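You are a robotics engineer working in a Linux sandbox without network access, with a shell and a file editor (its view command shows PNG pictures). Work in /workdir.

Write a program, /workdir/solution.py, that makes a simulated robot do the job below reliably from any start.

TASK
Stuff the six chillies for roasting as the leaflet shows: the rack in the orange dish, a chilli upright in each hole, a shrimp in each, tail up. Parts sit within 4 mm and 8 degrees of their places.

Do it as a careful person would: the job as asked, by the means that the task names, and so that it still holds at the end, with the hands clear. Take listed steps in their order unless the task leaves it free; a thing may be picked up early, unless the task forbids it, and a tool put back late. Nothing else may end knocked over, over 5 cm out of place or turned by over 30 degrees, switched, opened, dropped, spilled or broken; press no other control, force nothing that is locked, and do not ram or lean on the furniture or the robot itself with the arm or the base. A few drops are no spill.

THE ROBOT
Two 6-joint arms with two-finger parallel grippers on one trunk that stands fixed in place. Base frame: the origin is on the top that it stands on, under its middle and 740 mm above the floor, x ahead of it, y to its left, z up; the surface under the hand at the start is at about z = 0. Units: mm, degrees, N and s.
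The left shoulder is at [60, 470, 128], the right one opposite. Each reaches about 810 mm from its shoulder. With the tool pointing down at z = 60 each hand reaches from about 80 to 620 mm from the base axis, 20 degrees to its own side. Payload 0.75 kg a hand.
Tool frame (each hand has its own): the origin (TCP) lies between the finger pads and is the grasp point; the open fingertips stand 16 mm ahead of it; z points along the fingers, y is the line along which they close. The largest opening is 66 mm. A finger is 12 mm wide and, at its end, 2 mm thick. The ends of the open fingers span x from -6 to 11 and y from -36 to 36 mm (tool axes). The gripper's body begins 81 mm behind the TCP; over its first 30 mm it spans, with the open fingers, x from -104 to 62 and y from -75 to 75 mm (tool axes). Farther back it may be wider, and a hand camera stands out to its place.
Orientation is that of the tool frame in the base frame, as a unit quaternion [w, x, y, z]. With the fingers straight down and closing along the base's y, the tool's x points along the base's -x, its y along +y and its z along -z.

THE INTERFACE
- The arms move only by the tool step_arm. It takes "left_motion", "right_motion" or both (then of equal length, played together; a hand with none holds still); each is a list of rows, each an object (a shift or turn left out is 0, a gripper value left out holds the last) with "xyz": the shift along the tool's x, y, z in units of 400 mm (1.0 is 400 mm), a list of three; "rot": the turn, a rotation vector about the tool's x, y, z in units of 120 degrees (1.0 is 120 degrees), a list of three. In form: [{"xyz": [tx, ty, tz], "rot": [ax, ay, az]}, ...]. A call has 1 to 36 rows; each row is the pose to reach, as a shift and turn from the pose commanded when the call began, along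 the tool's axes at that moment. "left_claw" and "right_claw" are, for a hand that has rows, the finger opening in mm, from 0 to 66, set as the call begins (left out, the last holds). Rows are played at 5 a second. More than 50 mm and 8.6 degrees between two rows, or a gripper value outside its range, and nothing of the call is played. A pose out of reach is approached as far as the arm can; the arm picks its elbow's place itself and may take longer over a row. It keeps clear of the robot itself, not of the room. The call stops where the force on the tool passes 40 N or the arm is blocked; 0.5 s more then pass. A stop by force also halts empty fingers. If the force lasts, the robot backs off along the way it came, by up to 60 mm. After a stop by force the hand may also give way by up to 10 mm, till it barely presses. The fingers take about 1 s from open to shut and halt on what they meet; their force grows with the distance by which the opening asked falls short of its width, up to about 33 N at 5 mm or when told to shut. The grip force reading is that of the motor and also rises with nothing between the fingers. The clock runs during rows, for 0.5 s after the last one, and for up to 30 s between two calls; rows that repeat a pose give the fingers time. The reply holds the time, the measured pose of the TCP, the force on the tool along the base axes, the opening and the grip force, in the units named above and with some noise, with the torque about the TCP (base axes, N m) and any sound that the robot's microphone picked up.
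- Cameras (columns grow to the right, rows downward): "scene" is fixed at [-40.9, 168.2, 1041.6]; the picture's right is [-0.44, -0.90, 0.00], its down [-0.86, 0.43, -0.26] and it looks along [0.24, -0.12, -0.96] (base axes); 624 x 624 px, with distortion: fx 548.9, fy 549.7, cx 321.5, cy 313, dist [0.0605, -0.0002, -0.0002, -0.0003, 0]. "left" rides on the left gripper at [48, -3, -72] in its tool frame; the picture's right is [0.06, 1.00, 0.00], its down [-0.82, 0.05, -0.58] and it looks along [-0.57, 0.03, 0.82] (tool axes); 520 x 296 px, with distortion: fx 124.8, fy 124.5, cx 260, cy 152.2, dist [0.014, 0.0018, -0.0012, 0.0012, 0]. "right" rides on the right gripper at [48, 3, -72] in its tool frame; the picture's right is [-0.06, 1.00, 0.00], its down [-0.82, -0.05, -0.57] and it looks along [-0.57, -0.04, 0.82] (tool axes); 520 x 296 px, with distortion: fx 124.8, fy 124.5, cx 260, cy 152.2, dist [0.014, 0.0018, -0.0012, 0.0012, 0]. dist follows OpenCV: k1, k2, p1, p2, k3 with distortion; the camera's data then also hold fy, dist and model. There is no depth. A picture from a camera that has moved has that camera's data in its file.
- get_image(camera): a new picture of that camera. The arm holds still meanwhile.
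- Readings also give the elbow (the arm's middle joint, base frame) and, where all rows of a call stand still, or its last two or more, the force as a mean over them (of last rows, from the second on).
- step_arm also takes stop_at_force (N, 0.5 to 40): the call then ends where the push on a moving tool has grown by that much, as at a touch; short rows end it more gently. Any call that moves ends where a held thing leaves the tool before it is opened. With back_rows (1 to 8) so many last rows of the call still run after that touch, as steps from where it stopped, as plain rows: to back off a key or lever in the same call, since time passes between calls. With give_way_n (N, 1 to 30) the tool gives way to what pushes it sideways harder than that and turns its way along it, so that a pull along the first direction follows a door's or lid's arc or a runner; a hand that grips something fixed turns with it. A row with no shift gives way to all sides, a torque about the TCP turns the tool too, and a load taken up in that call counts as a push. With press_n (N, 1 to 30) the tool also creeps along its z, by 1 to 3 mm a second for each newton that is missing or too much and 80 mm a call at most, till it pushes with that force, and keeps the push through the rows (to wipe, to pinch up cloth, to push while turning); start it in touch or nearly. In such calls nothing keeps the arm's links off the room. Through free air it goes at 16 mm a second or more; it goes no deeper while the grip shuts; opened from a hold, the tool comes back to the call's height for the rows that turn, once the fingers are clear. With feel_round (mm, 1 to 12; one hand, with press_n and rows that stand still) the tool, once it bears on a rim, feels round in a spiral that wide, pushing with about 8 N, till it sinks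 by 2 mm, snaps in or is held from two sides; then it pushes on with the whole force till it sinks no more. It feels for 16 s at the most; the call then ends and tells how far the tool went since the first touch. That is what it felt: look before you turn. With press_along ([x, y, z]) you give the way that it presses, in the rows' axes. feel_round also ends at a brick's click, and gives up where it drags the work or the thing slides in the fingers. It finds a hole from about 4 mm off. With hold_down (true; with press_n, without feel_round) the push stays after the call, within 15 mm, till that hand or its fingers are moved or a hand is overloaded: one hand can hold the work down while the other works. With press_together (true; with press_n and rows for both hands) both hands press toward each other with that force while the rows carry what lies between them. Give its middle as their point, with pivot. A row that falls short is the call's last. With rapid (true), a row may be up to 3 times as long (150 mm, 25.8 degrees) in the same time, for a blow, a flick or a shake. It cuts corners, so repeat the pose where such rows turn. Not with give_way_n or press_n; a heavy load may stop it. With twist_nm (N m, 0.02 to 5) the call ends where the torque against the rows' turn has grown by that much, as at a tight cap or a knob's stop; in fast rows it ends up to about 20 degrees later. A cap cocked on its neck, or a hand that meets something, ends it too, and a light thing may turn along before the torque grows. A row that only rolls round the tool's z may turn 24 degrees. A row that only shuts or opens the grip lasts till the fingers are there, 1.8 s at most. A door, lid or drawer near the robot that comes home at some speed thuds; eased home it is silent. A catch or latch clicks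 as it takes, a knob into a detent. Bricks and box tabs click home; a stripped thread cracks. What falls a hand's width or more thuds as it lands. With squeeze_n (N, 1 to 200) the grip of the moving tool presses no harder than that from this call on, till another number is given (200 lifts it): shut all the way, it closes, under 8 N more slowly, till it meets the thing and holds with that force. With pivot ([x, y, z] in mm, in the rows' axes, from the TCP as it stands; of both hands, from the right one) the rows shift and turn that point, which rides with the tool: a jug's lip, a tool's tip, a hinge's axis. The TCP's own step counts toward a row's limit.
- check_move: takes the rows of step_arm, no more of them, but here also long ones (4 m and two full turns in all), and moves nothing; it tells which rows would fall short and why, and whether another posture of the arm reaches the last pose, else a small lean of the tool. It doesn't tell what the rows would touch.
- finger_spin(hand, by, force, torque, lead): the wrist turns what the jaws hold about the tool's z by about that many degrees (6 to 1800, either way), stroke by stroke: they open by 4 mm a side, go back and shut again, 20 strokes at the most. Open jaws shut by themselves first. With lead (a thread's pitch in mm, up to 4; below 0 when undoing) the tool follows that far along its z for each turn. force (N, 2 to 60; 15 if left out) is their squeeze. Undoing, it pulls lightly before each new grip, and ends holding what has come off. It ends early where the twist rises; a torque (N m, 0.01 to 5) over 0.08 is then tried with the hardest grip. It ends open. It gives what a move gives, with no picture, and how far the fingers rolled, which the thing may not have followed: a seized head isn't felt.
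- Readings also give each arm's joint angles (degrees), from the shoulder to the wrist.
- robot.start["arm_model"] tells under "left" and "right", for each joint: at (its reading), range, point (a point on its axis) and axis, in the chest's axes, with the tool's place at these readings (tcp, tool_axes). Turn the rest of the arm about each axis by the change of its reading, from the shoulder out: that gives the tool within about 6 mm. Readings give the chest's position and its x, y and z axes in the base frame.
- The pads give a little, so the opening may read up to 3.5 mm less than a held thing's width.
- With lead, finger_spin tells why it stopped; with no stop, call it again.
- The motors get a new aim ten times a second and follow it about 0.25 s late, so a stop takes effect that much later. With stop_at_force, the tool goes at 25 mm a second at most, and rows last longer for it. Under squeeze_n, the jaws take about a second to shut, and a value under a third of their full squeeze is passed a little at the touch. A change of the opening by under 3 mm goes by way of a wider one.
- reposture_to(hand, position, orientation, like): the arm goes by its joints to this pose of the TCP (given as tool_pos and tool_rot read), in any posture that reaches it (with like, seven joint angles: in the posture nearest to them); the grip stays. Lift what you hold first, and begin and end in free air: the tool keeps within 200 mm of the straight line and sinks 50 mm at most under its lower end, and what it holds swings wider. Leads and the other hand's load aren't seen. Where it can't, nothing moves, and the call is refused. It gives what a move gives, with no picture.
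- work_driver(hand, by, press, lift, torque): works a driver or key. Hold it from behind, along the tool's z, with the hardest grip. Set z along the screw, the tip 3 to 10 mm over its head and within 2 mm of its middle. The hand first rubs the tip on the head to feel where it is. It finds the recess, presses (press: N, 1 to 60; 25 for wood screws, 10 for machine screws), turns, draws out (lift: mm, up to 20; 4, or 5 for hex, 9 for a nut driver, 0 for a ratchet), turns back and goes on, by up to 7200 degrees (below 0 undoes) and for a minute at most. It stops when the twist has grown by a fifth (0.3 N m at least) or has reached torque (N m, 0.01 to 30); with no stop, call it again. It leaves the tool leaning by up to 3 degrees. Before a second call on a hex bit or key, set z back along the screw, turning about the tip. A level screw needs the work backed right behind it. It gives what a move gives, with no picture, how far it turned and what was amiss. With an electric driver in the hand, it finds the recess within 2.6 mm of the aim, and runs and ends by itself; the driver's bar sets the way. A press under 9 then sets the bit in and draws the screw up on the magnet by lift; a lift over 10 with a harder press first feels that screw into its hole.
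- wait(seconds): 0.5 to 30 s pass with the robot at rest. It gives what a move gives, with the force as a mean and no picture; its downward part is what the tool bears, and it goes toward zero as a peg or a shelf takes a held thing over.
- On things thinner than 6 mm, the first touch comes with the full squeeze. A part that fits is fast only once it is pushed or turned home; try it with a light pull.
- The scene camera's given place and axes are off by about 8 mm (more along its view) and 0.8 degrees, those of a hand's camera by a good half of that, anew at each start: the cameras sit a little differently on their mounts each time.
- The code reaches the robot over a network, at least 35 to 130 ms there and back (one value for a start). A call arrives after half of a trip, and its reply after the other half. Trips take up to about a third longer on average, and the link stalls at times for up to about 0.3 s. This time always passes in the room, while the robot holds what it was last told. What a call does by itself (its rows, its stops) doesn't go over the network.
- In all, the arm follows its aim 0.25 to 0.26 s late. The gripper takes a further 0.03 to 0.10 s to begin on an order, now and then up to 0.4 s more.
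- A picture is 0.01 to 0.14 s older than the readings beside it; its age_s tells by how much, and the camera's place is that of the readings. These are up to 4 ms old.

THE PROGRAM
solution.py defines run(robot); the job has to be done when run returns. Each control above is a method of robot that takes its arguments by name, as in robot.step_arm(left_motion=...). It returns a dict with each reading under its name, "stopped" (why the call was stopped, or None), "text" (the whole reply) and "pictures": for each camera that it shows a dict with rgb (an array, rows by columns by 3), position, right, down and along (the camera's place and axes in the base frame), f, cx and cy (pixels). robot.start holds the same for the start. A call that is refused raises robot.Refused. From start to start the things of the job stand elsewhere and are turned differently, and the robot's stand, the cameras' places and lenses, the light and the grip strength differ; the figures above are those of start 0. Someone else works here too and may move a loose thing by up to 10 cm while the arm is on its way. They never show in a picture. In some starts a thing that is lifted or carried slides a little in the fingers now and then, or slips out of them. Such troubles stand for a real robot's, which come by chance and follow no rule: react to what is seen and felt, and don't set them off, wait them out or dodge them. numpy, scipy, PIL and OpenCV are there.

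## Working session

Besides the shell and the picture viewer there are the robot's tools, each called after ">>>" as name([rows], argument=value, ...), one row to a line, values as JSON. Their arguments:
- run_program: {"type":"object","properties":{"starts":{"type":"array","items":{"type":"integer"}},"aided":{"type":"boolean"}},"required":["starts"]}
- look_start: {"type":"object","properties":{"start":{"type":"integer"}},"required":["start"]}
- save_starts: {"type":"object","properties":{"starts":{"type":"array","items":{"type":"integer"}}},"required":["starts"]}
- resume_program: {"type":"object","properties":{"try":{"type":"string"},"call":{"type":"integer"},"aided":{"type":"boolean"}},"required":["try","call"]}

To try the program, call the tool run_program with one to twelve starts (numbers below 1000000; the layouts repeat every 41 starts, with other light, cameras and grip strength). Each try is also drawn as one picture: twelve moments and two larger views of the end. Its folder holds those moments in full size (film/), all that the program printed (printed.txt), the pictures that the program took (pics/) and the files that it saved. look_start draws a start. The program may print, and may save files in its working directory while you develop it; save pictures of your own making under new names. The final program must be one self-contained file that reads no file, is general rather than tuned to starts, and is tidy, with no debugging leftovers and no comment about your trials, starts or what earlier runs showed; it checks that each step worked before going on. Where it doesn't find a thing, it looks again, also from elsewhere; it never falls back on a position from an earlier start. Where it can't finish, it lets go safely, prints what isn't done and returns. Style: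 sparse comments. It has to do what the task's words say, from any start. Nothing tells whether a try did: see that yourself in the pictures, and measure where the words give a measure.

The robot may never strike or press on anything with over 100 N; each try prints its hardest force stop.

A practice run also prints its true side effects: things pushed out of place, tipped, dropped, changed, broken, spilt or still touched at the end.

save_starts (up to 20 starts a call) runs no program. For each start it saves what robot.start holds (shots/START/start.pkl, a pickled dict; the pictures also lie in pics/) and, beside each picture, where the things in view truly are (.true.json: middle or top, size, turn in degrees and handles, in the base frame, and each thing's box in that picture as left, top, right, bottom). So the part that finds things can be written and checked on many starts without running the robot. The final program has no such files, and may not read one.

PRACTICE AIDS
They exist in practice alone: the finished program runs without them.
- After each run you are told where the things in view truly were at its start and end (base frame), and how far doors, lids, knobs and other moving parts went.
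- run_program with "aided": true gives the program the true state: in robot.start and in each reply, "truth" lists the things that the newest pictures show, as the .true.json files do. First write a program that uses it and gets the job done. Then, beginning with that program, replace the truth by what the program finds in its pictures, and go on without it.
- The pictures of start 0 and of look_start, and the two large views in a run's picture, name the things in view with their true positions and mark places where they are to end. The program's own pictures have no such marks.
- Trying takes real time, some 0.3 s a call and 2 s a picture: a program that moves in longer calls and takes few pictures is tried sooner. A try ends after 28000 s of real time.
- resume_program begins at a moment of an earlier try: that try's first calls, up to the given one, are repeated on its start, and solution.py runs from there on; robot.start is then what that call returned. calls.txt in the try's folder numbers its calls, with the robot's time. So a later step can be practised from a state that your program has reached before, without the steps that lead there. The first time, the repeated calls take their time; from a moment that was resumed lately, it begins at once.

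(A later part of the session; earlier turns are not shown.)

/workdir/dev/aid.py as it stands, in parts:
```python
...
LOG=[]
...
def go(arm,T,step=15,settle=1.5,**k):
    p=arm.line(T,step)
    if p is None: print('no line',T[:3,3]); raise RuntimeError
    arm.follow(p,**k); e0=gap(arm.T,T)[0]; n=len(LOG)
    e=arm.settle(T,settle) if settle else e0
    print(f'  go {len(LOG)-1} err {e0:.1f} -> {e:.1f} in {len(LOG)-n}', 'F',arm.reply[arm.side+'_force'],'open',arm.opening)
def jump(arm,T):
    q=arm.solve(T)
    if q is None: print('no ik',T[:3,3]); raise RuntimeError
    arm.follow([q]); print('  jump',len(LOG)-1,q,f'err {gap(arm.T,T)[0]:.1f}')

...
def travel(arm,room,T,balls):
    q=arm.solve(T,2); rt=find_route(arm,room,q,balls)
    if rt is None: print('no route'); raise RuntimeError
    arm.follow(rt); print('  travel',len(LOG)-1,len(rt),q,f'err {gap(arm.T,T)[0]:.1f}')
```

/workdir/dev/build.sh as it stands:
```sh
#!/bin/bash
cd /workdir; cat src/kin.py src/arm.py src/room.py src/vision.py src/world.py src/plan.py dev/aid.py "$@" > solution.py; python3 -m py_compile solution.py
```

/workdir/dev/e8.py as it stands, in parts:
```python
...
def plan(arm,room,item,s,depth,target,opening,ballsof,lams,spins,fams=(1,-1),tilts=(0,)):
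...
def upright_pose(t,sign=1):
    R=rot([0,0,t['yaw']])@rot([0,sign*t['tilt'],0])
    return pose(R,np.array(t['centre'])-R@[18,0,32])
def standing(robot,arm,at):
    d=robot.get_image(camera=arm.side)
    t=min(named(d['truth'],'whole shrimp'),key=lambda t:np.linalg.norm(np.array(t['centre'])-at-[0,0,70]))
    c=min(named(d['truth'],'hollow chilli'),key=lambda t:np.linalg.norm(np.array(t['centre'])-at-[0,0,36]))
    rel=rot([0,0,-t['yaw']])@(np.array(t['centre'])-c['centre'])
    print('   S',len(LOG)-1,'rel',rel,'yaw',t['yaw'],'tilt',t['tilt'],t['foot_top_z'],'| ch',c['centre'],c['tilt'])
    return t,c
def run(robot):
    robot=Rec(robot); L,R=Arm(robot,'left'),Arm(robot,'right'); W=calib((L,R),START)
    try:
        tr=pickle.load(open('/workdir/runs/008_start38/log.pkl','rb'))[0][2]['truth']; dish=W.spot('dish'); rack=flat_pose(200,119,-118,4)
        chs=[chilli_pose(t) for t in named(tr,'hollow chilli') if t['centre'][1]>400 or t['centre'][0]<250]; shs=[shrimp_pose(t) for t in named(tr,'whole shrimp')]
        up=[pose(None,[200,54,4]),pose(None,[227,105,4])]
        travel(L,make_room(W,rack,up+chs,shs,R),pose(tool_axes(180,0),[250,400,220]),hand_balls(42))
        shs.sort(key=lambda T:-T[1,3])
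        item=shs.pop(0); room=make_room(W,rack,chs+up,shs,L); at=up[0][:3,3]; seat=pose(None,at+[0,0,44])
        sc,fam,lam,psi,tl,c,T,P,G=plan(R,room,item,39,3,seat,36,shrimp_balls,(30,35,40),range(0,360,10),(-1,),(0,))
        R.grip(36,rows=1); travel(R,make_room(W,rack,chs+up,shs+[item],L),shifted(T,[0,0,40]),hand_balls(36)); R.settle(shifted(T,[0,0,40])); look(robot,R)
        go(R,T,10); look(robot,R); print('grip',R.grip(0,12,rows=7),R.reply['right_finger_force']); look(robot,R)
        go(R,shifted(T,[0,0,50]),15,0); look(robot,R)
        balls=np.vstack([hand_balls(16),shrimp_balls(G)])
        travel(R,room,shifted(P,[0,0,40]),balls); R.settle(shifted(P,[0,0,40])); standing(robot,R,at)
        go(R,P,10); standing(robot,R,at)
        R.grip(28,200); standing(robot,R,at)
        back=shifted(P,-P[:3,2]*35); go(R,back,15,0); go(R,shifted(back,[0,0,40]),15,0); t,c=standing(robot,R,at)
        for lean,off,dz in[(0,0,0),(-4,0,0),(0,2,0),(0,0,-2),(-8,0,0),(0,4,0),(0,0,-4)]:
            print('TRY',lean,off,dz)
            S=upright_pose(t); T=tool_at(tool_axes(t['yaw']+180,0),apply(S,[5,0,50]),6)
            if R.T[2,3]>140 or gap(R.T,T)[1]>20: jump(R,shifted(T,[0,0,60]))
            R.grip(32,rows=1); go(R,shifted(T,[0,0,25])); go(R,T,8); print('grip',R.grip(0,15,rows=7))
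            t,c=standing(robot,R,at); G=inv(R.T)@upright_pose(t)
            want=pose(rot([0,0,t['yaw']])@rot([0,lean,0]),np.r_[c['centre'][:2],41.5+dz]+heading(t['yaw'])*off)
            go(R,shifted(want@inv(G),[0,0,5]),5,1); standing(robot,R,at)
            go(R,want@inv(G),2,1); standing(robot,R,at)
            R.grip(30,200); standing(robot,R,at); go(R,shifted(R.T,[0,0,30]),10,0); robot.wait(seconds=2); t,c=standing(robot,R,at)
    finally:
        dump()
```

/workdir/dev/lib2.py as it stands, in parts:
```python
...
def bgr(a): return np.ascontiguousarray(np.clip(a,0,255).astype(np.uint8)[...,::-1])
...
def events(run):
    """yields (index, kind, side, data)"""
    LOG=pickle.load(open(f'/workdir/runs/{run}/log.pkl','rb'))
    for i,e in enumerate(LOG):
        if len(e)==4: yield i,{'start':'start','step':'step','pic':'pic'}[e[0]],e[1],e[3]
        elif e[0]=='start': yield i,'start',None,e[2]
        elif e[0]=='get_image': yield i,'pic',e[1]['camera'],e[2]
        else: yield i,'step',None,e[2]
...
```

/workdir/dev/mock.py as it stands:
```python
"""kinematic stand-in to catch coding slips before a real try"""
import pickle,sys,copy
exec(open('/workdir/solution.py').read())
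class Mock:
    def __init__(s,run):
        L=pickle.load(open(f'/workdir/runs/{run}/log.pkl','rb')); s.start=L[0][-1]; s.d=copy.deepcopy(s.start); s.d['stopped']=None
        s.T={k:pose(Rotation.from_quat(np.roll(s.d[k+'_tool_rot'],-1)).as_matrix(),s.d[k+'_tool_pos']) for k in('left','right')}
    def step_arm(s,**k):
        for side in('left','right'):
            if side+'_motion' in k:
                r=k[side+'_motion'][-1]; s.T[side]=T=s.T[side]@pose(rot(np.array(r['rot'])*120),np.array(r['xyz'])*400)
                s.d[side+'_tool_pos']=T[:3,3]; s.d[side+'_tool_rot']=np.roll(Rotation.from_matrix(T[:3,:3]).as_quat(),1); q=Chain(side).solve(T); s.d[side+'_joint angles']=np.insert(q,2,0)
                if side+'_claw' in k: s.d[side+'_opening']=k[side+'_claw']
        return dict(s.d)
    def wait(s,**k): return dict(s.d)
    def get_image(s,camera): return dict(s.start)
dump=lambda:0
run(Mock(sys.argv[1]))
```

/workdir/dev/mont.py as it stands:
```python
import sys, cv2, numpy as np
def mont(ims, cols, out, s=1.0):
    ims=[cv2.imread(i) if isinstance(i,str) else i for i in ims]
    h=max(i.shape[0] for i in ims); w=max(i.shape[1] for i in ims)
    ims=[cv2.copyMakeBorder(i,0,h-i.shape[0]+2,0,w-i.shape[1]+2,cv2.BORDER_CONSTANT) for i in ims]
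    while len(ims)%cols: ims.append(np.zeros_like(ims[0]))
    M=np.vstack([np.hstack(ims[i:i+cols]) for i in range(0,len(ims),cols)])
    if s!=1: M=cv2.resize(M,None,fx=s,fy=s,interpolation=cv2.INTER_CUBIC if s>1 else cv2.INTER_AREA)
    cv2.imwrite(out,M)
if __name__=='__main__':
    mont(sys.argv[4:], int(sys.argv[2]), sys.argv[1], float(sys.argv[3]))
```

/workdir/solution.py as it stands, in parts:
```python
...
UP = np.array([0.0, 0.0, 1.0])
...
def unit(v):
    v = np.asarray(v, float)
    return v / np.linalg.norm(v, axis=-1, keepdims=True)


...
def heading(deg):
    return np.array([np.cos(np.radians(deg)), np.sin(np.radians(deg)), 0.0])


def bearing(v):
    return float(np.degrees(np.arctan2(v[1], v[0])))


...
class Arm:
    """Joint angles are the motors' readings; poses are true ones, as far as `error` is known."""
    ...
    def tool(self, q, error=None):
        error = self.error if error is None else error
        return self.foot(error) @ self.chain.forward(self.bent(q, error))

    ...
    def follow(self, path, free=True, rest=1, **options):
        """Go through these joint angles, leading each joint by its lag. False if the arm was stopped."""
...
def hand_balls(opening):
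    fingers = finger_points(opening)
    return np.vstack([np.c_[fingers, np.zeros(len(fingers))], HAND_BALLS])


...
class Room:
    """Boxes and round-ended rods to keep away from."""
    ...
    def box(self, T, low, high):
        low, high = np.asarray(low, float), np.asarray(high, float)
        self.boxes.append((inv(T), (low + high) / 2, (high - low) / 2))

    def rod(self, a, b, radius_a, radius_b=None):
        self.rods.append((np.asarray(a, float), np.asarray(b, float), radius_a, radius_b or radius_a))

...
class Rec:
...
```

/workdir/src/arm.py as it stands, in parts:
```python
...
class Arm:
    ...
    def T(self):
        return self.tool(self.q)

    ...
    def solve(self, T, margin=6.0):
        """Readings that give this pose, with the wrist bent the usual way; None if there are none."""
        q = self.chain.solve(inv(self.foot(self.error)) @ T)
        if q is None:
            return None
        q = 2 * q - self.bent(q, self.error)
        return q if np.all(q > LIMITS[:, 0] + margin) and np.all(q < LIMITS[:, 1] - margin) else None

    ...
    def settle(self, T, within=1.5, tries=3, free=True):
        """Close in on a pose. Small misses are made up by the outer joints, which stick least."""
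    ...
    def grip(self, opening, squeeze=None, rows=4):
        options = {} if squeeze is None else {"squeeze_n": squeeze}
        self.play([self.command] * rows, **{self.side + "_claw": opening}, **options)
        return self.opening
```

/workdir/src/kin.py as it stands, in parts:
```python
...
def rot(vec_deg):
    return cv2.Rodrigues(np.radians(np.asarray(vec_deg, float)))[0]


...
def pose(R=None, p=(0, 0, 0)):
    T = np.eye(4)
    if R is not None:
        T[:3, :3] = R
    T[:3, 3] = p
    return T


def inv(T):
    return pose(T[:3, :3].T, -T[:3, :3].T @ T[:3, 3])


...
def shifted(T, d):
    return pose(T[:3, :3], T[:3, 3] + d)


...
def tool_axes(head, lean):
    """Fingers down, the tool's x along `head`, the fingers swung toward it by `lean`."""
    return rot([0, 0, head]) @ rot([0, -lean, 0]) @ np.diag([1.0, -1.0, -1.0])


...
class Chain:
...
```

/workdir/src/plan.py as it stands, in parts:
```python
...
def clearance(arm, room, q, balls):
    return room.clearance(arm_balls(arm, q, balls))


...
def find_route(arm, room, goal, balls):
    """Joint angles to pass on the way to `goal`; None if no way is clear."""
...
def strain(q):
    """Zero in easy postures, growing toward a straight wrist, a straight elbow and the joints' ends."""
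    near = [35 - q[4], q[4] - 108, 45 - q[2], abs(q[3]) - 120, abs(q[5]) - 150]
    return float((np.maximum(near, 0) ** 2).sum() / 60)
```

View /workdir/v/a.png

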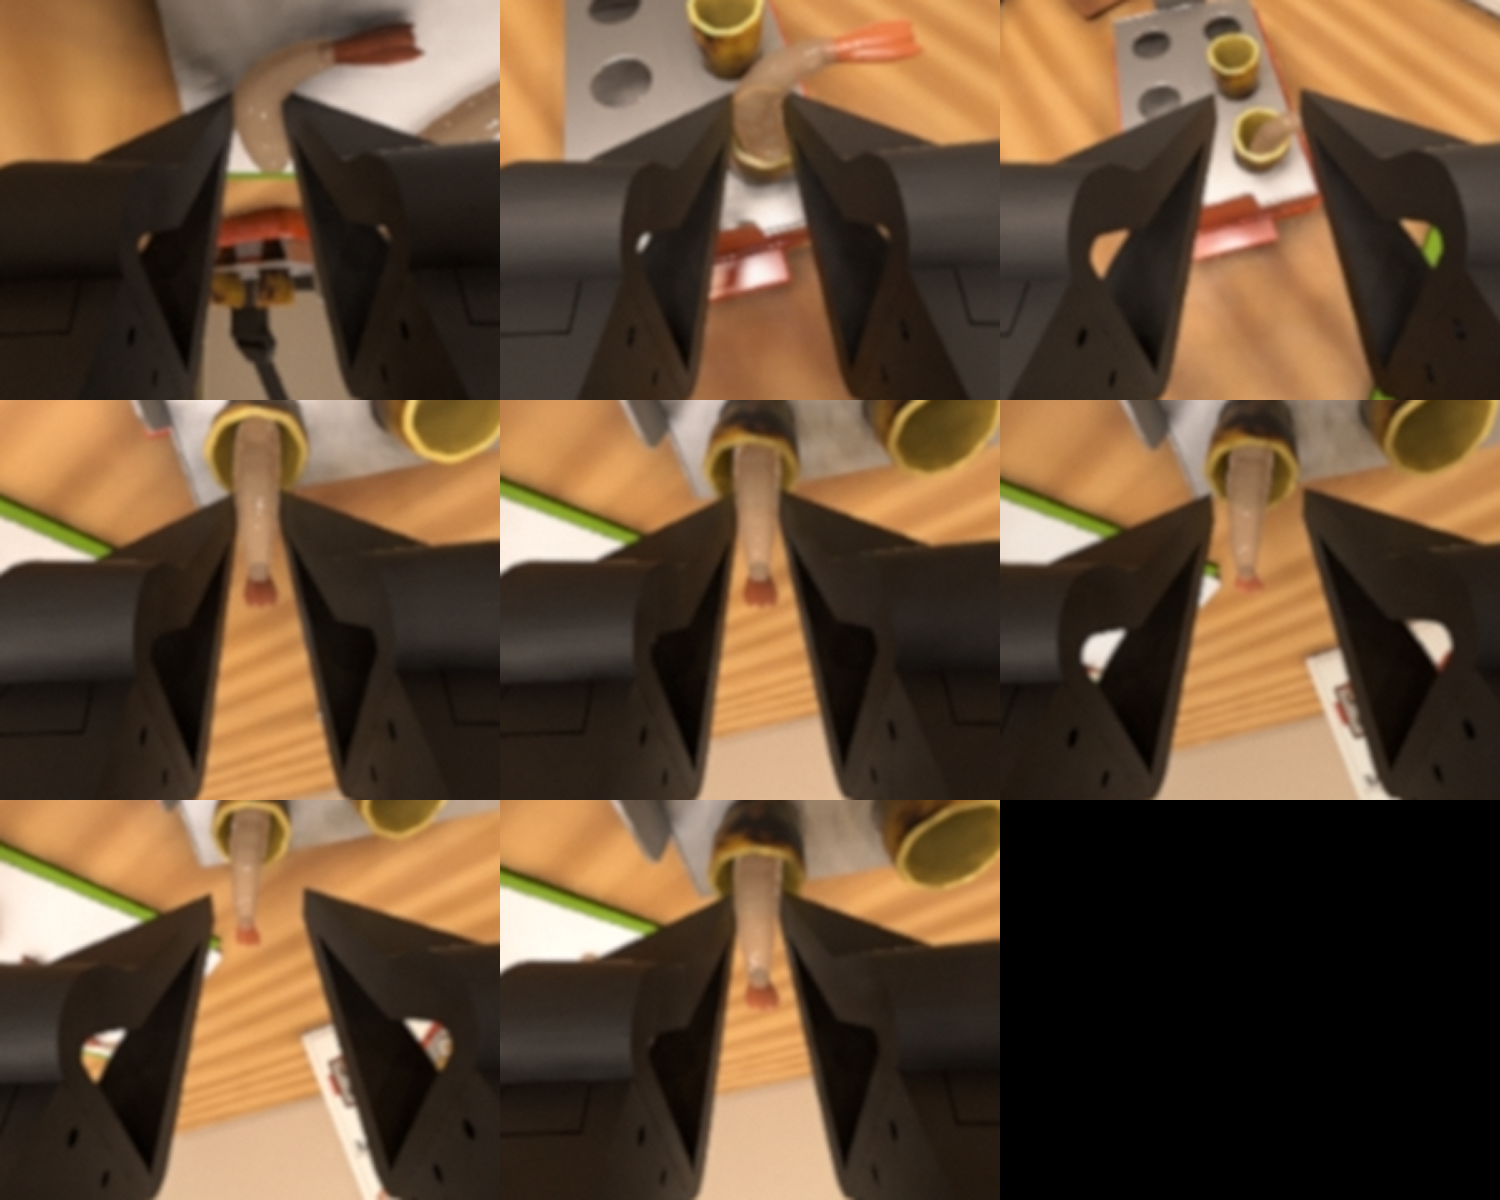

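```bash
cd /workdir; python3 - <<'E'
exec(open('dev/lib2.py').read())
last=None
for i,k,s,d in events('009_start38'):
    if k=='pic':
        o=[(t['name'][-6:],[int(x) for x in t['centre']],int(t['yaw']),t['tilt'],t['foot_top_z']) for t in d['truth'] if t['centre'][2]>36 and t['name'] in('hollow chilli','whole shrimp')]
        if o and o!=last: print(i,s,o)
        last=o
for i,k,s,d in events('011_start38'):
    if i in(0,):
        for t in d.get('truth',[])[:20]:
            print(t)
    if i in(42,): print(d['text'])
E
```

```text
7 right [('chilli', [227, 106, 40], -137, 0, [4.0, 76.0]), ('chilli', [201, 54, 40], -168, 1, [4.0, 76.0])]
16 right [('chilli', [227, 106, 40], -137, 0, [4.0, 76.0]), ('shrimp', [277, -140, 62], -150, 94, [51.0, 73.0]), ('chilli', [201, 54, 40], -168, 1, [4.0, 76.0])]
19 right [('chilli', [227, 106, 40], -137, 0, [4.0, 76.0]), ('shrimp', [213, 44, 127], -41, 7, [92.0, 162.0]), ('chilli', [201, 54, 40], -168, 1, [4.0, 76.0])]
22 right [('chilli', [227, 106, 40], -137, 0, [4.0, 76.0]), ('shrimp', [213, 42, 87], -41, 7, [52.0, 122.0]), ('chilli', [201, 54, 40], -168, 1, [4.0, 76.0])]
24 right [('chilli', [227, 106, 40], -137, 0, [4.0, 76.0]), ('shrimp', [219, 46, 71], -38, 10, [37.0, 105.0]), ('chilli', [201, 54, 40], -168, 0, [4.0, 76.0])]
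26 right [('chilli', [227, 106, 40], -137, 0, [4.0, 76.0]), ('shrimp', [219, 47, 71], -38, 12, [37.0, 105.0]), ('chilli', [201, 54, 40], -168, 1, [4.0, 76.0])]
40 right [('shrimp', [204, -157, 66], -165, 91, [57.0, 75.0]), ('chilli', [227, 106, 40], -137, 0, [4.0, 76.0]), ('shrimp', [219, 47, 71], -38, 12, [37.0, 105.0]), ('chilli', [201, 54, 40], -168, 1, [4.0, 76.0])]
45 right [('shrimp', [240, 92, 122], -41, 6, [87.0, 156.0]), ('chilli', [227, 106, 40], -137, 0, [4.0, 76.0]), ('shrimp', [219, 47, 71], -38, 12, [37.0, 105.0]), ('chilli', [201, 54, 40], -168, 1, [4.0, 76.0])]
50 right [('shrimp', [246, 94, 93], -41, 6, [58.0, 128.0]), ('chilli', [228, 106, 40], -138, 5, [2.0, 78.0]), ('shrimp', [221, 48, 67], -39, 18, [31.0, 102.0]), ('chilli', [201, 56, 40], -171, 6, [2.0, 78.0])]
52 right [('shrimp', [246, 99, 70], -41, 13, [37.0, 104.0]), ('chilli', [227, 107, 40], -139, 3, [3.0, 77.0]), ('shrimp', [220, 46, 65], -40, 21, [27.0, 103.0]), ('chilli', [200, 56, 40], -173, 6, [2.0, 77.0])]
54 right [('shrimp', [246, 97, 70], -40, 12, [37.0, 104.0]), ('chilli', [227, 106, 40], -139, 2, [3.0, 77.0]), ('shrimp', [219, 45, 66], -39, 19, [28.0, 104.0]), ('chilli', [199, 55, 40], -173, 4, [3.0, 77.0])]
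{'name': 'roasting dish', 'centre': [202.0, 121.0, 13.0], 'size': [228.0, 134.0, 26.0], 'yaw': -118.0, 'tilt': 0, 'foot_top_z': [0.0, 26.0]}
{'name': 'chilli rack', 'centre': [201.0, 119.0, 39.0], 'size': [186.0, 116.0, 70.0], 'yaw': -118.0, 'tilt': 0, 'foot_top_z': [4.0, 74.0]}
{'name': 'hollow chilli', 'centre': [233.0, 482.0, 21.0], 'size': [34.0, 33.0, 72.0], 'yaw': -149.0, 'tilt': 81, 'foot_top_z': [-6.0, 47.0]}
{'name': 'whole shrimp', 'centre': [134.0, -180.0, 16.0], 'size': [53.0, 17.0, 64.0], 'yaw': -154.0, 'tilt': 92, 'foot_top_z': [6.0, 25.0]}
{'name': 'hollow chilli', 'centre': [231.0, 366.0, 21.0], 'size': [34.0, 33.0, 72.0], 'yaw': -163.0, 'tilt': 81, 'foot_top_z': [-6.0, 47.0]}
{'name': 'whole shrimp', 'centre': [170.0, -291.0, 16.0], 'size': [53.0, 17.0, 64.0], 'yaw': -168.0, 'tilt': 92, 'foot_top_z': [6.0, 25.0]}
{'name': 'hollow chilli', 'centre': [307.0, 481.0, 21.0], 'size': [34.0, 33.0, 72.0], 'yaw': -166.0, 'tilt': 81, 'foot_top_z': [-6.0, 47.0]}
{'name': 'whole shrimp', 'centre': [205.0, -158.0, 16.0], 'size': [53.0, 17.0, 64.0], 'yaw': -171.0, 'tilt': 92, 'foot_top_z': [6.0, 25.0]}
{'name': 'hollow chilli', 'centre': [227.0, 106.0, 40.0], 'size': [34.0, 33.0, 72.0], 'yaw': -137.0, 'tilt': 0, 'foot_top_z': [4.0, 76.0]}
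{'name': 'whole shrimp', 'centre': [240.0, -268.0, 16.0], 'size': [53.0, 17.0, 64.0], 'yaw': -157.0, 'tilt': 92, 'foot_top_z': [6.0, 25.0]}
{'name': 'hollow chilli', 'centre': [381.0, 479.0, 21.0], 'size': [34.0, 33.0, 72.0], 'yaw': -150.0, 'tilt': 81, 'foot_top_z': [-6.0, 47.0]}
{'name': 'whole shrimp', 'centre': [275.0, -135.0, 16.0], 'size': [53.0, 17.0, 64.0], 'yaw': -155.0, 'tilt': 92, 'foot_top_z': [6.0, 25.0]}
{'name': 'hollow chilli', 'centre': [201.0, 54.0, 40.0], 'size': [34.0, 33.0, 72.0], 'yaw': -168.0, 'tilt': 1, 'foot_top_z': [4.0, 76.0]}
{'name': 'whole shrimp', 'centre': [311.0, -245.0, 16.0], 'size': [53.0, 17.0, 64.0], 'yaw': -166.0, 'tilt': 92, 'foot_top_z': [6.0, 25.0]}
{'name': 'chilli leaflet', 'centre': [571.0, 123.0, 133.0], 'size': [420.0, 193.0, 265.0], 'yaw': -91.0, 'tilt': 0, 'foot_top_z': [0.0, 265.0]}
{'name': 'chilli board', 'centre': [306.0, 423.0, 4.0], 'size': [250.0, 240.0, 8.0], 'yaw': -91.0, 'tilt': 0, 'foot_top_z': [0.0, 8.0]}
t: 179.2
left_tool_pos: [246.4, 405.4, 226.7]
left_tool_rot: [-0.006, 0.005, 1.0, 0.0]
left_force: [0.6, 0.7, -0.5]
left_moment: [-0.03, 0.01, 0.0]
left_opening: 41.7
left_finger_force: 0.0
left_joint angles: [18.9, -30.3, 0.0, 118.5, 0.2, 92.6, 18.3]
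left_elbow: [-35.9, 501.3, 418.5]
right_tool_pos: [212.2, 51.6, 102.3]
right_tool_rot: [0.156, 0.292, 0.943, -0.033]
right_force: [-0.1, 2.2, -1.1]
right_moment: [-0.01, -0.05, 0.01]
right_opening: 13.2
right_finger_force: 14.8
right_joint angles: [80.0, 47.4, 0.0, 41.8, -17.4, 96.7, 113.2]
right_elbow: [106.6, -213.4, 285.4]
right joints allow a turn about the tool's z of: [60.0, -280.0]
chest position: [-0.0, -0.1, 127.9]
chest axes: [[1.0, 0.0, 0.0], [0.0, 1.0, 0.0], [0.0, 0.0, 1.0]]
```

```bash
cd /workdir; python3 - <<'E'
s=open('dev/e8.py').read()
s=s.replace("plan(R,room,item,39,3","plan(R,room,item,35,3").replace("seat=pose(None,at+[0,0,44])","seat=pose(None,at+[0,0,44])")
s=s.replace("""R.settle(shifted(P,[0,0,40])); standing(robot,R,at)
        go(R,P,10); standing(robot,R,at)
""","""R.settle(shifted(P,[0,0,40])); t,c=standing(robot,R,at)
        G=inv(R.T)@upright_pose(t,-1); P=pose(rot([0,0,t['yaw']]),np.r_[c['centre'][:2],47])@inv(G)
        go(R,shifted(P,[0,0,36])); standing(robot,R,at)
        go(R,P,6,0); standing(robot,R,at)
""")
s=s.replace("[(0,0,0),(-4,0,0),(0,2,0),(0,0,-2),(-8,0,0),(0,4,0),(0,0,-4)]","[(0,0,1),(0,0,-2),(0,2,0),(0,4,0),(0,0,-6),(0,0,-12)]")
s=s.replace("tool_axes(t['yaw']+180,0)","tool_axes(t['yaw']+180,-6)")
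s=s.replace("rot([0,0,t['yaw']])@rot([0,lean,0]),np.r_","rot([0,0,t['yaw']])@rot([0,lean,0]),np.r_")
s=s.replace("go(R,want@inv(G),2,1); standing","go(R,want@inv(G),2,0,free=False); print('   z miss',R.T[2,3]-(want@inv(G))[2,3],[l for l in R.reply['text'].split('\\n') if 'ound' in l]); standing")
s=s.replace("R.grip(30,200); standing(robot,R,at); go(R,shifted(R.T,[0,0,30]),10,0); robot.wait(seconds=2); t,c","R.grip(30,200); go(R,shifted(R.T,[0,-5,25]),10,0); t,c")
open('dev/e8.py','w').write(s)
a=open('dev/aid.py').read()
a=a.replace("    print(f'  go {len(LOG)-1} err","    if not QUIET: print(f'  go {len(LOG)-1} err").replace("LOG=[]","LOG=[]; QUIET=True")
open('dev/aid.py','w').write(a)
E
dev/build.sh dev/e8.py
```

```text
(no output)
```

>>> resume_program(try="runs/008_start38", call=93, aided=true)

```text
start 38: the program crashed; ended at 153 s after 27 calls; force stops 0; side effects: none; picture: runs/012_start38/film.png
truly, at the start (base frame, mm): roasting dish middle [202.0, 121.0, 13.0], turned -118.0 degrees; chilli rack middle [393.0, 110.0, 35.0], turned -91.0 degrees; hollow chilli middle [233.0, 482.0, 21.0], turned -149.0 degrees; whole shrimp middle [134.0, -180.0, 16.0], turned -154.0 degrees; hollow chilli middle [231.0, 366.0, 21.0], turned -163.0 degrees; whole shrimp middle [170.0, -291.0, 16.0], turned -168.0 degrees; hollow chilli middle [307.0, 481.0, 21.0], turned -166.0 degrees; whole shrimp middle [205.0, -158.0, 16.0], turned -171.0 degrees; hollow chilli middle [305.0, 365.0, 21.0], turned -152.0 degrees; whole shrimp middle [240.0, -268.0, 16.0], turned -157.0 degrees; hollow chilli middle [381.0, 479.0, 21.0], turned -150.0 degrees; whole shrimp middle [275.0, -135.0, 16.0], turned -155.0 degrees; hollow chilli middle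 [379.0, 363.0, 21.0], turned -161.0 degrees; whole shrimp middle [311.0, -245.0, 16.0], turned -166.0 degrees; chilli board middle [306.0, 423.0, 4.0], turned -91.0 degrees; shrimp board middle [223.0, -213.0, 4.0], turned -72.0 degrees
truly, at the end (base frame, mm): roasting dish middle [202.0, 121.0, 13.0], turned -118.0 degrees; chilli rack middle [201.0, 119.0, 39.0], turned -118.0 degrees; hollow chilli middle [233.0, 482.0, 21.0], turned -149.0 degrees; whole shrimp middle [135.0, -180.0, 16.0], turned -154.0 degrees; hollow chilli middle [231.0, 366.0, 21.0], turned -163.0 degrees; whole shrimp middle [170.0, -290.0, 16.0], turned -168.0 degrees; hollow chilli middle [307.0, 481.0, 21.0], turned -166.0 degrees; whole shrimp middle [205.0, -157.0, 16.0], turned -171.0 degrees; hollow chilli middle [227.0, 106.0, 40.0], turned -137.0 degrees; whole shrimp middle [241.0, -267.0, 16.0], turned -157.0 degrees; hollow chilli middle [381.0, 479.0, 21.0], turned -150.0 degrees; whole shrimp middle [220.0, 44.0, 69.0], turned -35.0 degrees; hollow chilli middle [201.0, 54.0, 40.0], turned -169.0 degrees; whole shrimp middle [311.0, -245.0, 16.0], turned -166.0 degrees; chilli board middle [306.0, 423.0, 4.0], turned -91.0 degrees; shrimp board middle [223.0, -212.0, 4.0], turned -72.0 degrees
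  travel 1 1 [ 19.7 -29.2 118.9   0.2  91.5  19.1] err 6.9
  plan 48 [(np.float64(23.78123971063574), -1, 30, 320, 0, array([ 2.2, 27.3, 21. , -0.3]))]
  travel 3 1 [ 44.4  13.7 110.1  29.5  54.1 -94.2] err 4.3
  pic 6 []
  pic 9 []
grip 15.9 11.1
  pic 11 []
  pic 13 []
  travel 14 1 [ 88.6  17.4 108.5 -96.6  32.4 -70.1] err 4.7
   S 17 rel [16.2 -1.8 79. ] yaw -41.0 tilt 2 [87.0, 152.0] | ch [201.0, 54.0, 40.0] 1
   S 20 rel [19.2  0.4 75. ] yaw -40.0 tilt 1 [82.0, 147.0] | ch [201.0, 54.0, 40.0] 1
   S 22 rel [19.1 -0.6 42. ] yaw -41.0 tilt 1 [50.0, 114.0] | ch [201.0, 54.0, 40.0] 1
   S 24 rel [20.2  4.3 30. ] yaw -35.0 tilt 11 [37.0, 103.0] | ch [201.0, 54.0, 40.0] 1
   S 27 rel [21.3  2.7 29. ] yaw -35.0 tilt 9 [34.0, 103.0] | ch [201.0, 54.0, 40.0] 1
TRY 0 0 1
no ik [214.1  48.1 159.2]
Traceback (most recent call last):
  File "solution.py", line 901, in run
    if R.T[2,3]>140 or gap(R.T,T)[1]>20: jump(R,shifted(T,[0,0,60]))
                                         ~~~~^^^^^^^^^^^^^^^^^^^^^^^
  File "solution.py", line 830, in jump
    if q is None: print('no ik',T[:3,3]); raise RuntimeError
                                          ^^^^^^^^^^^^^^^^^^
RuntimeError
```

```bash
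cd /workdir; tail -3 runs/012_start38/calls.txt | cut -c1-150; python3 - <<'E'
s=open('dev/e8.py').read()
a=s.index("        travel(L,make_room"); b=s.index("        for lean,off,dz")
s=s[:a]+"""        at=up[0][:3,3]; t,c=standing(robot,R,at)
        jump(R,pose(tool_axes(180,0),[250,-300,220])); R=L
        jump(R,pose(tool_axes(t['yaw']+180,0),[220,100,170]))
"""+s[b:]
s=s.replace("tool_axes(t['yaw']+180,-6)","tool_axes(t['yaw']+180,0)").replace("[0,-5,25]","[0,0,25]")
open('dev/e9.py','w').write(s)
E
dev/build.sh dev/e9.py; python3 - <<'E'
exec(open('/workdir/dev/lib2.py').read())
c=Chain('left')
for h in(145,-35):
  for p in([220,100,170],[206,50,160],[206,50,100]): print(c.solve(pose(tool_axes(h,0),p)))
E
```

```text
118 151.5 s step_arm
119 153.0 s step_arm
120 153.1 s get_image
[66.61  9.07 89.57 -0.   81.36 31.61]
[70.83 17.39 79.62 -0.   82.99 35.83]
[70.83 19.89 87.56 -0.   72.55 35.83]
[  66.61    9.07   89.57   -0.     81.36 -148.39]
[  70.83   17.39   79.62   -0.     82.99 -144.17]
[  70.83   19.89   87.56   -0.     72.55 -144.17]
```

>>> resume_program(try="runs/012_start38", call=120, aided=true)

```text
start 38: the program ran to its end; ended at 274 s after 99 calls; force stops 0; side effects: none; picture: runs/013_start38/film.png
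truly, at the start (base frame, mm): roasting dish middle [202.0, 121.0, 13.0], turned -118.0 degrees; chilli rack middle [393.0, 110.0, 35.0], turned -91.0 degrees; hollow chilli middle [233.0, 482.0, 21.0], turned -149.0 degrees; whole shrimp middle [134.0, -180.0, 16.0], turned -154.0 degrees; hollow chilli middle [231.0, 366.0, 21.0], turned -163.0 degrees; whole shrimp middle [170.0, -291.0, 16.0], turned -168.0 degrees; hollow chilli middle [307.0, 481.0, 21.0], turned -166.0 degrees; whole shrimp middle [205.0, -158.0, 16.0], turned -171.0 degrees; hollow chilli middle [305.0, 365.0, 21.0], turned -152.0 degrees; whole shrimp middle [240.0, -268.0, 16.0], turned -157.0 degrees; hollow chilli middle [381.0, 479.0, 21.0], turned -150.0 degrees; whole shrimp middle [275.0, -135.0, 16.0], turned -155.0 degrees; hollow chilli middle [379.0, 363.0, 21.0], turned -161.0 degrees; whole shrimp middle [311.0, -245.0, 16.0], turned -166.0 degrees; chilli board middle [306.0, 423.0, 4.0], turned -91.0 degrees; shrimp board middle [223.0, -213.0, 4.0], turned -72.0 degrees
truly, at the end (base frame, mm): roasting dish middle [202.0, 121.0, 13.0], turned -118.0 degrees; chilli rack middle [201.0, 118.0, 39.0], turned -118.0 degrees; hollow chilli middle [233.0, 482.0, 21.0], turned -149.0 degrees; whole shrimp middle [134.0, -180.0, 16.0], turned -154.0 degrees; hollow chilli middle [231.0, 366.0, 21.0], turned -163.0 degrees; whole shrimp middle [170.0, -291.0, 16.0], turned -168.0 degrees; hollow chilli middle [307.0, 481.0, 21.0], turned -166.0 degrees; whole shrimp middle [205.0, -158.0, 16.0], turned -171.0 degrees; hollow chilli middle [227.0, 106.0, 40.0], turned -137.0 degrees; whole shrimp middle [240.0, -268.0, 16.0], turned -157.0 degrees; hollow chilli middle [381.0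, 479.0, 21.0], turned -150.0 degrees; whole shrimp middle [219.0, 38.0, 66.0], turned -33.0 degrees; hollow chilli middle [201.0, 54.0, 40.0], turned -160.0 degrees; whole shrimp middle [311.0, -245.0, 16.0], turned -166.0 degrees; shrimp board middle [223.0, -213.0, 4.0], turned -72.0 degrees; chilli leaflet middle [571.0, 123.0, 133.0], turned -91.0 degrees
6.   9.1 88.9  0.6 82.7 25.3] err 6.2
TRY 0 0 1
  jump 4 [70.1 19.  76.8  0.6 84.8 29.4] err 1.7
grip 13.2
   S 15 rel [22.5 -2.4 28. ] yaw -39.0 tilt 5 [34.0, 103.0] | ch [200.0, 54.0, 40.0] 2
   S 18 rel [18.3 -1.9 41. ] yaw -39.0 tilt 2 [48.0, 113.0] | ch [201.0, 55.0, 40.0] 0
   z miss -0.5421440739407046 []
   S 20 rel [18.4 -0.5 34. ] yaw -39.0 tilt 2 [42.0, 106.0] | ch [201.0, 55.0, 40.0] 0
   S 23 rel [22.3  2.6 28. ] yaw -39.0 tilt 8 [32.0, 103.0] | ch [201.0, 54.0, 40.0] 1
TRY 0 0 -2
grip 13.2
   S 28 rel [22.3  2.6 27. ] yaw -39.0 tilt 8 [32.0, 103.0] | ch [201.0, 54.0, 40.0] 1
   S 33 rel [19.1 -1.3 38. ] yaw -39.0 tilt 1 [45.0, 110.0] | ch [200.0, 55.0, 40.0] 0
   z miss -1.1044157399750105 []
   S 35 rel [19.1 -1.3 31. ] yaw -39.0 tilt 1 [38.0, 103.0] | ch [200.0, 55.0, 40.0] 0
   S 38 rel [22.6 -1.4 27. ] yaw -38.0 tilt 10 [31.0, 103.0] | ch [201.0, 53.0, 40.0] 3
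TRY 0 2 0
grip 13.0
   S 45 rel [22.6 -1.4 27. ] yaw -38.0 tilt 10 [31.0, 103.0] | ch [201.0, 53.0, 40.0] 3
   S 48 rel [21.4  0.2 38. ] yaw -38.0 tilt 2 [46.0, 111.0] | ch [200.0, 53.0, 40.0] 6
   z miss 1.1995972195351783 []
   S 50 rel [20.   0.4 35. ] yaw -38.0 tilt 2 [42.0, 107.0] | ch [200.0, 53.0, 40.0] 6
   S 53 rel [23.5 -2.2 25. ] yaw -31.0 tilt 17 [26.0, 103.0] | ch [200.0, 53.0, 40.0] 6
TRY 0 4 0
grip 14.0
   S 59 rel [24.  -3.1 24. ] yaw -31.0 tilt 17 [26.0, 103.0] | ch [200.0, 54.0, 40.0] 6
   S 61 rel [21.1 -0.2 38. ] yaw -31.0 tilt 4 [45.0, 111.0] | ch [201.0, 54.0, 40.0] 5
   z miss 0.9139965910118519 []
   S 63 rel [20.6  0.7 34. ] yaw -31.0 tilt 4 [41.0, 107.0] | ch [201.0, 54.0, 40.0] 5
   S 66 rel [23.3  1.2 25. ] yaw -34.0 tilt 15 [27.0, 103.0] | ch [201.0, 54.0, 40.0] 5
TRY 0 0 -6
grip 13.9
   S 71 rel [24.1  1.8 25. ] yaw -34.0 tilt 15 [27.0, 103.0] | ch [201.0, 54.0, 40.0] 5
   S 76 rel [17.2 -0.5 32. ] yaw -34.0 tilt 2 [39.0, 105.0] | ch [201.0, 55.0, 40.0] 5
   z miss 2.427296141323879 []
   S 78 rel [18.   0.4 29. ] yaw -35.0 tilt 1 [37.0, 102.0] | ch [200.0, 55.0, 40.0] 1
   S 81 rel [23.6 -1.4 26. ] yaw -33.0 tilt 13 [29.0, 103.0] | ch [201.0, 54.0, 40.0] 4
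TRY 0 0 -12
grip 13.3
   S 89 rel [24.1 -2.2 26. ] yaw -33.0 tilt 13 [29.0, 103.0] | ch [201.0, 54.0, 40.0] 4
   S 94 rel [19.4 -0.5 29. ] yaw -33.0 tilt 2 [36.0, 102.0] | ch [200.0, 55.0, 40.0] 2
   z miss 6.115658273998079 []
   S 96 rel [20.  -1.3 28. ] yaw -33.0 tilt 4 [34.0, 102.0] | ch [200.0, 54.0, 40.0] 3
   S 99 rel [23.8 -3.6 26. ] yaw -33.0 tilt 13 [29.0, 103.0] | ch [201.0, 54.0, 40.0] 5
```

```bash
cd /workdir; cat runs/013_start38/printed.txt | cut -c1-160
```

```text
   S 1 rel [21.9 -1.2 29. ] yaw -40.0 tilt 5 [34.0, 103.0] | ch [200.0, 53.0, 40.0] 2
  jump 2 [ 44.9 -18.  110.9  -7.2  88.6  42.8] err 5.4
  jump 3 [66.   9.1 88.9  0.6 82.7 25.3] err 6.2
TRY 0 0 1
  jump 4 [70.1 19.  76.8  0.6 84.8 29.4] err 1.7
grip 13.2
   S 15 rel [22.5 -2.4 28. ] yaw -39.0 tilt 5 [34.0, 103.0] | ch [200.0, 54.0, 40.0] 2
   S 18 rel [18.3 -1.9 41. ] yaw -39.0 tilt 2 [48.0, 113.0] | ch [201.0, 55.0, 40.0] 0
   z miss -0.5421440739407046 []
   S 20 rel [18.4 -0.5 34. ] yaw -39.0 tilt 2 [42.0, 106.0] | ch [201.0, 55.0, 40.0] 0
   S 23 rel [22.3  2.6 28. ] yaw -39.0 tilt 8 [32.0, 103.0] | ch [201.0, 54.0, 40.0] 1
TRY 0 0 -2
grip 13.2
   S 28 rel [22.3  2.6 27. ] yaw -39.0 tilt 8 [32.0, 103.0] | ch [201.0, 54.0, 40.0] 1
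   S 33 rel [19.1 -1.3 38. ] yaw -39.0 tilt 1 [45.0, 110.0] | ch [200.0, 55.0, 40.0] 0
   z miss -1.1044157399750105 []
   S 35 rel [19.1 -1.3 31. ] yaw -39.0 tilt 1 [38.0, 103.0] | ch [200.0, 55.0, 40.0] 0
   S 38 rel [22.6 -1.4 27. ] yaw -38.0 tilt 10 [31.0, 103.0] | ch [201.0, 53.0, 40.0] 3
TRY 0 2 0
grip 13.0
   S 45 rel [22.6 -1.4 27. ] yaw -38.0 tilt 10 [31.0, 103.0] | ch [201.0, 53.0, 40.0] 3
   S 48 rel [21.4  0.2 38. ] yaw -38.0 tilt 2 [46.0, 111.0] | ch [200.0, 53.0, 40.0] 6
   z miss 1.1995972195351783 []
   S 50 rel [20.   0.4 35. ] yaw -38.0 tilt 2 [42.0, 107.0] | ch [200.0, 53.0, 40.0] 6
   S 53 rel [23.5 -2.2 25. ] yaw -31.0 tilt 17 [26.0, 103.0] | ch [200.0, 53.0, 40.0] 6
TRY 0 4 0
grip 14.0
   S 59 rel [24.  -3.1 24. ] yaw -31.0 tilt 17 [26.0, 103.0] | ch [200.0, 54.0, 40.0] 6
   S 61 rel [21.1 -0.2 38. ] yaw -31.0 tilt 4 [45.0, 111.0] | ch [201.0, 54.0, 40.0] 5
   z miss 0.9139965910118519 []
   S 63 rel [20.6  0.7 34. ] yaw -31.0 tilt 4 [41.0, 107.0] | ch [201.0, 54.0, 40.0] 5
   S 66 rel [23.3  1.2 25. ] yaw -34.0 tilt 15 [27.0, 103.0] | ch [201.0, 54.0, 40.0] 5
TRY 0 0 -6
grip 13.9
   S 71 rel [24.1  1.8 25. ] yaw -34.0 tilt 15 [27.0, 103.0] | ch [201.0, 54.0, 40.0] 5
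   S 76 rel [17.2 -0.5 32. ] yaw -34.0 tilt 2 [39.0, 105.0] | ch [201.0, 55.0, 40.0] 5
   z miss 2.427296141323879 []
   S 78 rel [18.   0.4 29. ] yaw -35.0 tilt 1 [37.0, 102.0] | ch [200.0, 55.0, 40.0] 1
   S 81 rel [23.6 -1.4 26. ] yaw -33.0 tilt 13 [29.0, 103.0] | ch [201.0, 54.0, 40.0] 4
TRY 0 0 -12
grip 13.3
   S 89 rel [24.1 -2.2 26. ] yaw -33.0 tilt 13 [29.0, 103.0] | ch [201.0, 54.0, 40.0] 4
   S 94 rel [19.4 -0.5 29. ] yaw -33.0 tilt 2 [36.0, 102.0] | ch [200.0, 55.0, 40.0] 2
   z miss 6.115658273998079 []
   S 96 rel [20.  -1.3 28. ] yaw -33.0 tilt 4 [34.0, 102.0] | ch [200.0, 54.0, 40.0] 3
   S 99 rel [23.8 -3.6 26. ] yaw -33.0 tilt 13 [29.0, 103.0] | ch [201.0, 54.0, 40.0] 5
```

```bash
cd /workdir; python3 - <<'E'
exec(open('dev/lib2.py').read())
A=[];ims=[]
for s in range(40):
    d=pickle.load(open(f'shots/{s}/start.pkl','rb'))
    A.append(np.r_[d['left_tool_pos'],d['right_tool_pos']])
    if s in(1,5,14,22,29,31): ims.append(np.hstack([bgr(d['pictures'][k]['rgb']) for k in('left','right')])[:230])
A=np.array(A); print(A.min(0),A.max(0)); print(A[:12].round())
cv2.imwrite('v/a.png',np.vstack(ims))
E
```

```text
[ 287.8    1.2  209.2  263.8 -470.3  203.1] [388.2 453.1 332.4 397.2   9.4 295.7]
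[[ 310.  329.  280.  288.  -18.  210.]
 [ 335.  250.  244.  349.  -58.  210.]
 [ 371.  191.  211.  327. -132.  211.]
 [ 289.  204.  300.  397. -470.  296.]
 [ 327.  132.  211.  334. -113.  210.]
 [ 334.  402.  320.  289.  -13.  210.]
 [ 320.  270.  291.  289.    0.  209.]
 [ 343.   82.  211.  365. -201.  211.]
 [ 288.    1.  209.  336. -296.  245.]
 [ 333.  116.  210.  292. -198.  293.]
 [ 351.   35.  212.  359. -312.  235.]
 [ 325.  136.  210.  323. -143.  265.]]
```

View /workdir/v/a.png

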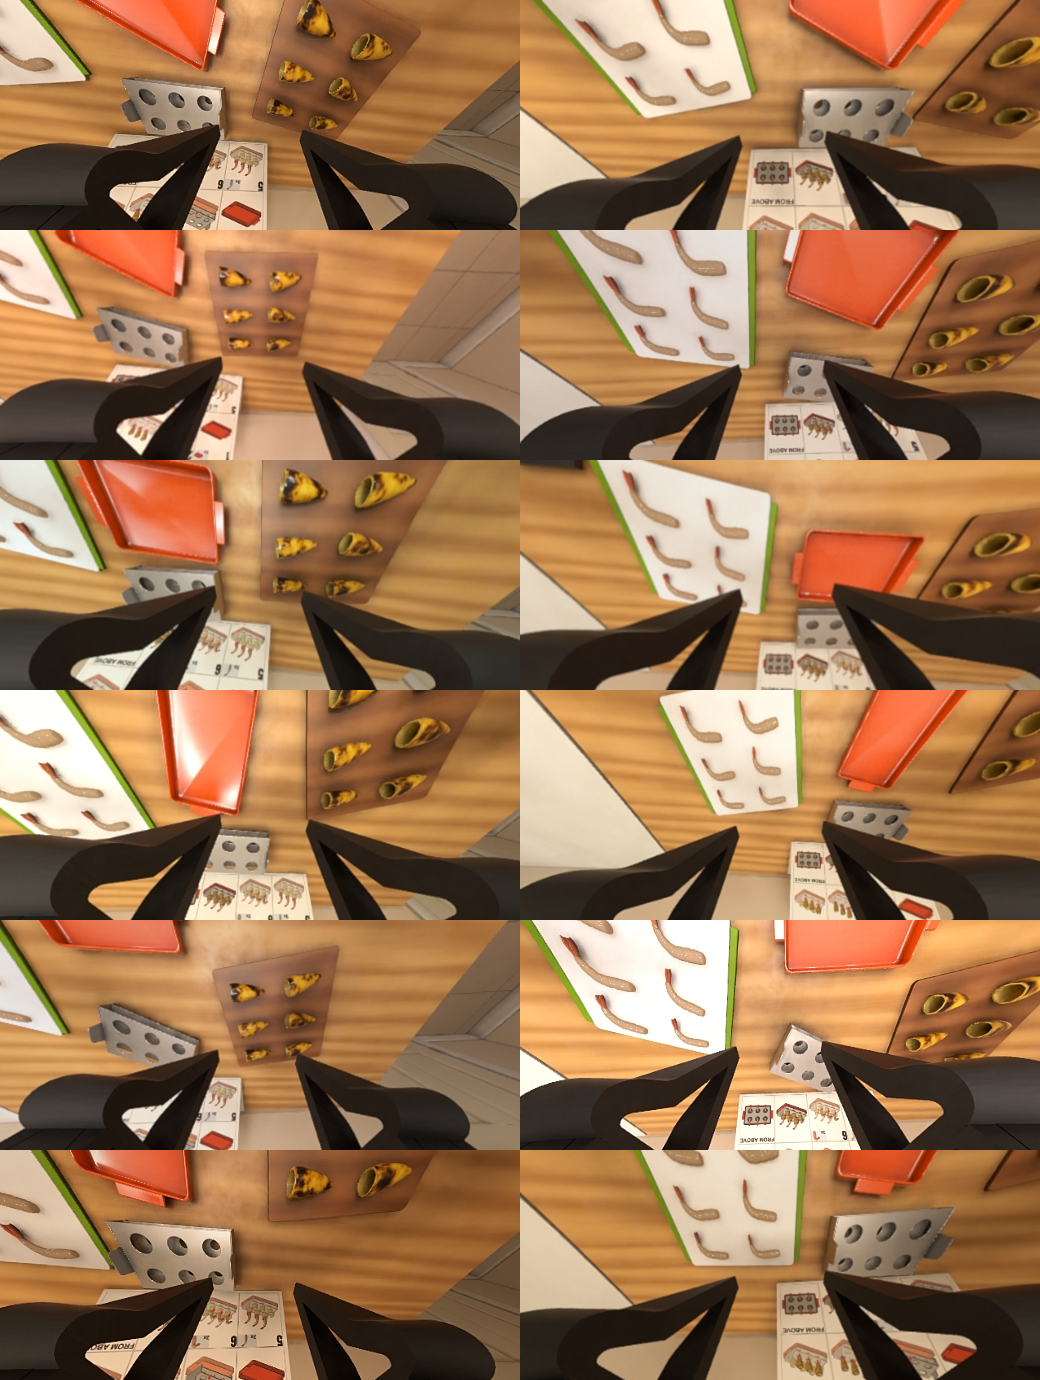

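```bash
cd /workdir; cat >> src/plan.py <<'E'


def gaze(arm, room, balls, target, distance, head, toward=0.0, slant=0.0):
    """Joint angles that put `target` in the clear part of the picture, as near to the wish as the arm allows."""
    away = unit((target - arm.chain.shoulder) * [1, 1, 0])
    wish = np.tan(np.radians(slant)) * heading(toward) - UP
    options = [(2 * abs(out) + 2 * abs(1 - scale) + abs(turn) / 60, out, scale, turn)
               for out in (0, 0.2, -0.2, 0.4, -0.4, 0.7, 1.0) for scale in (1, 0.85, 1.15, 0.7, 1.4) for turn in (0, 30, -30, 60, -60, 180)]
    for _, out, scale, turn in sorted(options):
        z = unit(wish + out * away)
        y = unit(np.cross(z, heading(head + turn)))
        R = np.c_[np.cross(y, z), y, z]
        q = arm.solve(pose(R, target - scale * distance * z - R @ [56, 0, -72]), 8.0)
        if q is not None and strain(q) < 3 and clearance(arm, room, q, balls) > 25:
            return q
    return None
E
cat > dev/e10.py <<'E'
def bare_room():
    r=Room(); r.box(pose(),[100,-600,0],[520,600,80])
    r.box(pose(rot([0,20,0]),[462,0,0]),[0,-350,-50],[200,350,285]); r.rod([0,0,0],[0,0,1100],55)
    for y in(470,-470): r.box(pose(None,[60,y,0]),[-105,-105,0],[105,105,75])
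    return r
TOUR=[((260,290),370,180,0,0),((230,30),320,180,-90,12),((400,20),290,180,0,20),((280,130),330,-90,-90,15),((280,300),290,90,0,20),((290,40),250,135,-60,30),((270,290),270,-135,-90,25),((300,0),230,-120,-30,25)]
def run(robot):
    robot=Rec(robot); L,R=Arm(robot,'left'),Arm(robot,'right'); room=bare_room(); balls=hand_balls(66)
    try:
        park=lambda a,s:a.follow(find_route(a,room,a.solve(pose(tool_axes(180,0),[300,470*s,220])),balls))
        park(L,1)
        for a,s in((R,-1),(L,1)):
            for (x,y),d,head,toward,slant in TOUR:
                q=gaze(a,room,balls,np.array([x,y*s,0.]),d,head*s,toward*s,slant)
                rt=find_route(a,room,q,balls); a.follow(rt,rest=2); robot.get_image(camera=a.side)
            park(a,s)
    finally: dump()
E
dev/build.sh dev/e10.py; python3 - <<'E'
exec(open('/workdir/solution.py').read())
class F: start=pickle.load(open('/workdir/shots/0/start.pkl','rb'))
for side,s in(('right',-1),('left',1)):
  a=Arm(F,side)
  for (x,y),d,head,toward,slant in TOUR:
    q=gaze(a,bare_room(),hand_balls(66),np.array([x,y*s,0.]),d,head*s,toward*s,slant); T=a.tool(q); print(q,T[:3,3],T[:3,2]*10,round(bearing(T[:3,0])))
E
python3 dev/mock.py 005_start38
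```

```text
[ 35.1  -7.6  85.2   0.  102.4  35.1] [ 316. -290.  298.] [  0.   0. -10.] 180
[56.9 10.8 74.1  6.5 85.  56.9] [286.  -81.6 242.6] [ 0.   2.1 -9.8] -180
[ 61.   35.9  39.5 -17.5  94.4  58.1] [378.1 -20.  224. ] [ 3.4  0.  -9.4] -180
[ 37.3 -15.7 106.7  12.1  80.  126.1] [ 280.  -250.9  234.7] [-0.   2.6 -9.7] 90
[ 71.2 -22.4 119.3 -19.4  77.2 -15.5] [ 205.4 -244.   204.9] [ 3.4 -0.  -9.4] -90
[ 59.9  -1.1 105.6   0.1  45.5  17. ] [283.  -85.2 180.9] [ 2.5  4.3 -8.7] -140
[ -5.  -17.8 124.7  25.6  76.8  30.4] [ 311.5 -407.8  163.6] [-0.   4.2 -9.1] 141
[ 68.4   5.4 103.4 -19.3  52.7 137.6] [270.2 -81.9 143.2] [ 3.7  2.1 -9.1] 120
[ 35.1  -7.6  85.2  -0.  102.4  35.1] [316. 290. 298.] [  0.  -0. -10.] -180
[56.9 10.8 74.1  6.5 85.  56.9] [286.   81.6 242.6] [ 0.  -2.1 -9.8] 180
[ 61.   35.9  39.5 -17.5  94.4  58.1] [378.1  20.  224. ] [ 3.4 -0.  -9.4] 180
[ 37.3 -15.7 106.7  12.1  80.  126.1] [280.  250.9 234.7] [-0.  -2.6 -9.7] -90
[ 71.2 -22.4 119.3 -19.4  77.2 -15.5] [205.4 244.  204.9] [ 3.4  0.  -9.4] 90
[ 59.9  -1.1 105.6   0.1  45.5  17. ] [283.   85.2 180.9] [ 2.5 -4.3 -8.7] 140
[ -5.  -17.8 124.7  25.6  76.8  30.4] [311.5 407.8 163.6] [-0.  -4.2 -9.1] -141
[ 68.4   5.4 103.4 -19.3  52.7 137.6] [270.2  81.9 143.2] [ 3.7 -2.1 -9.1] -120
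```

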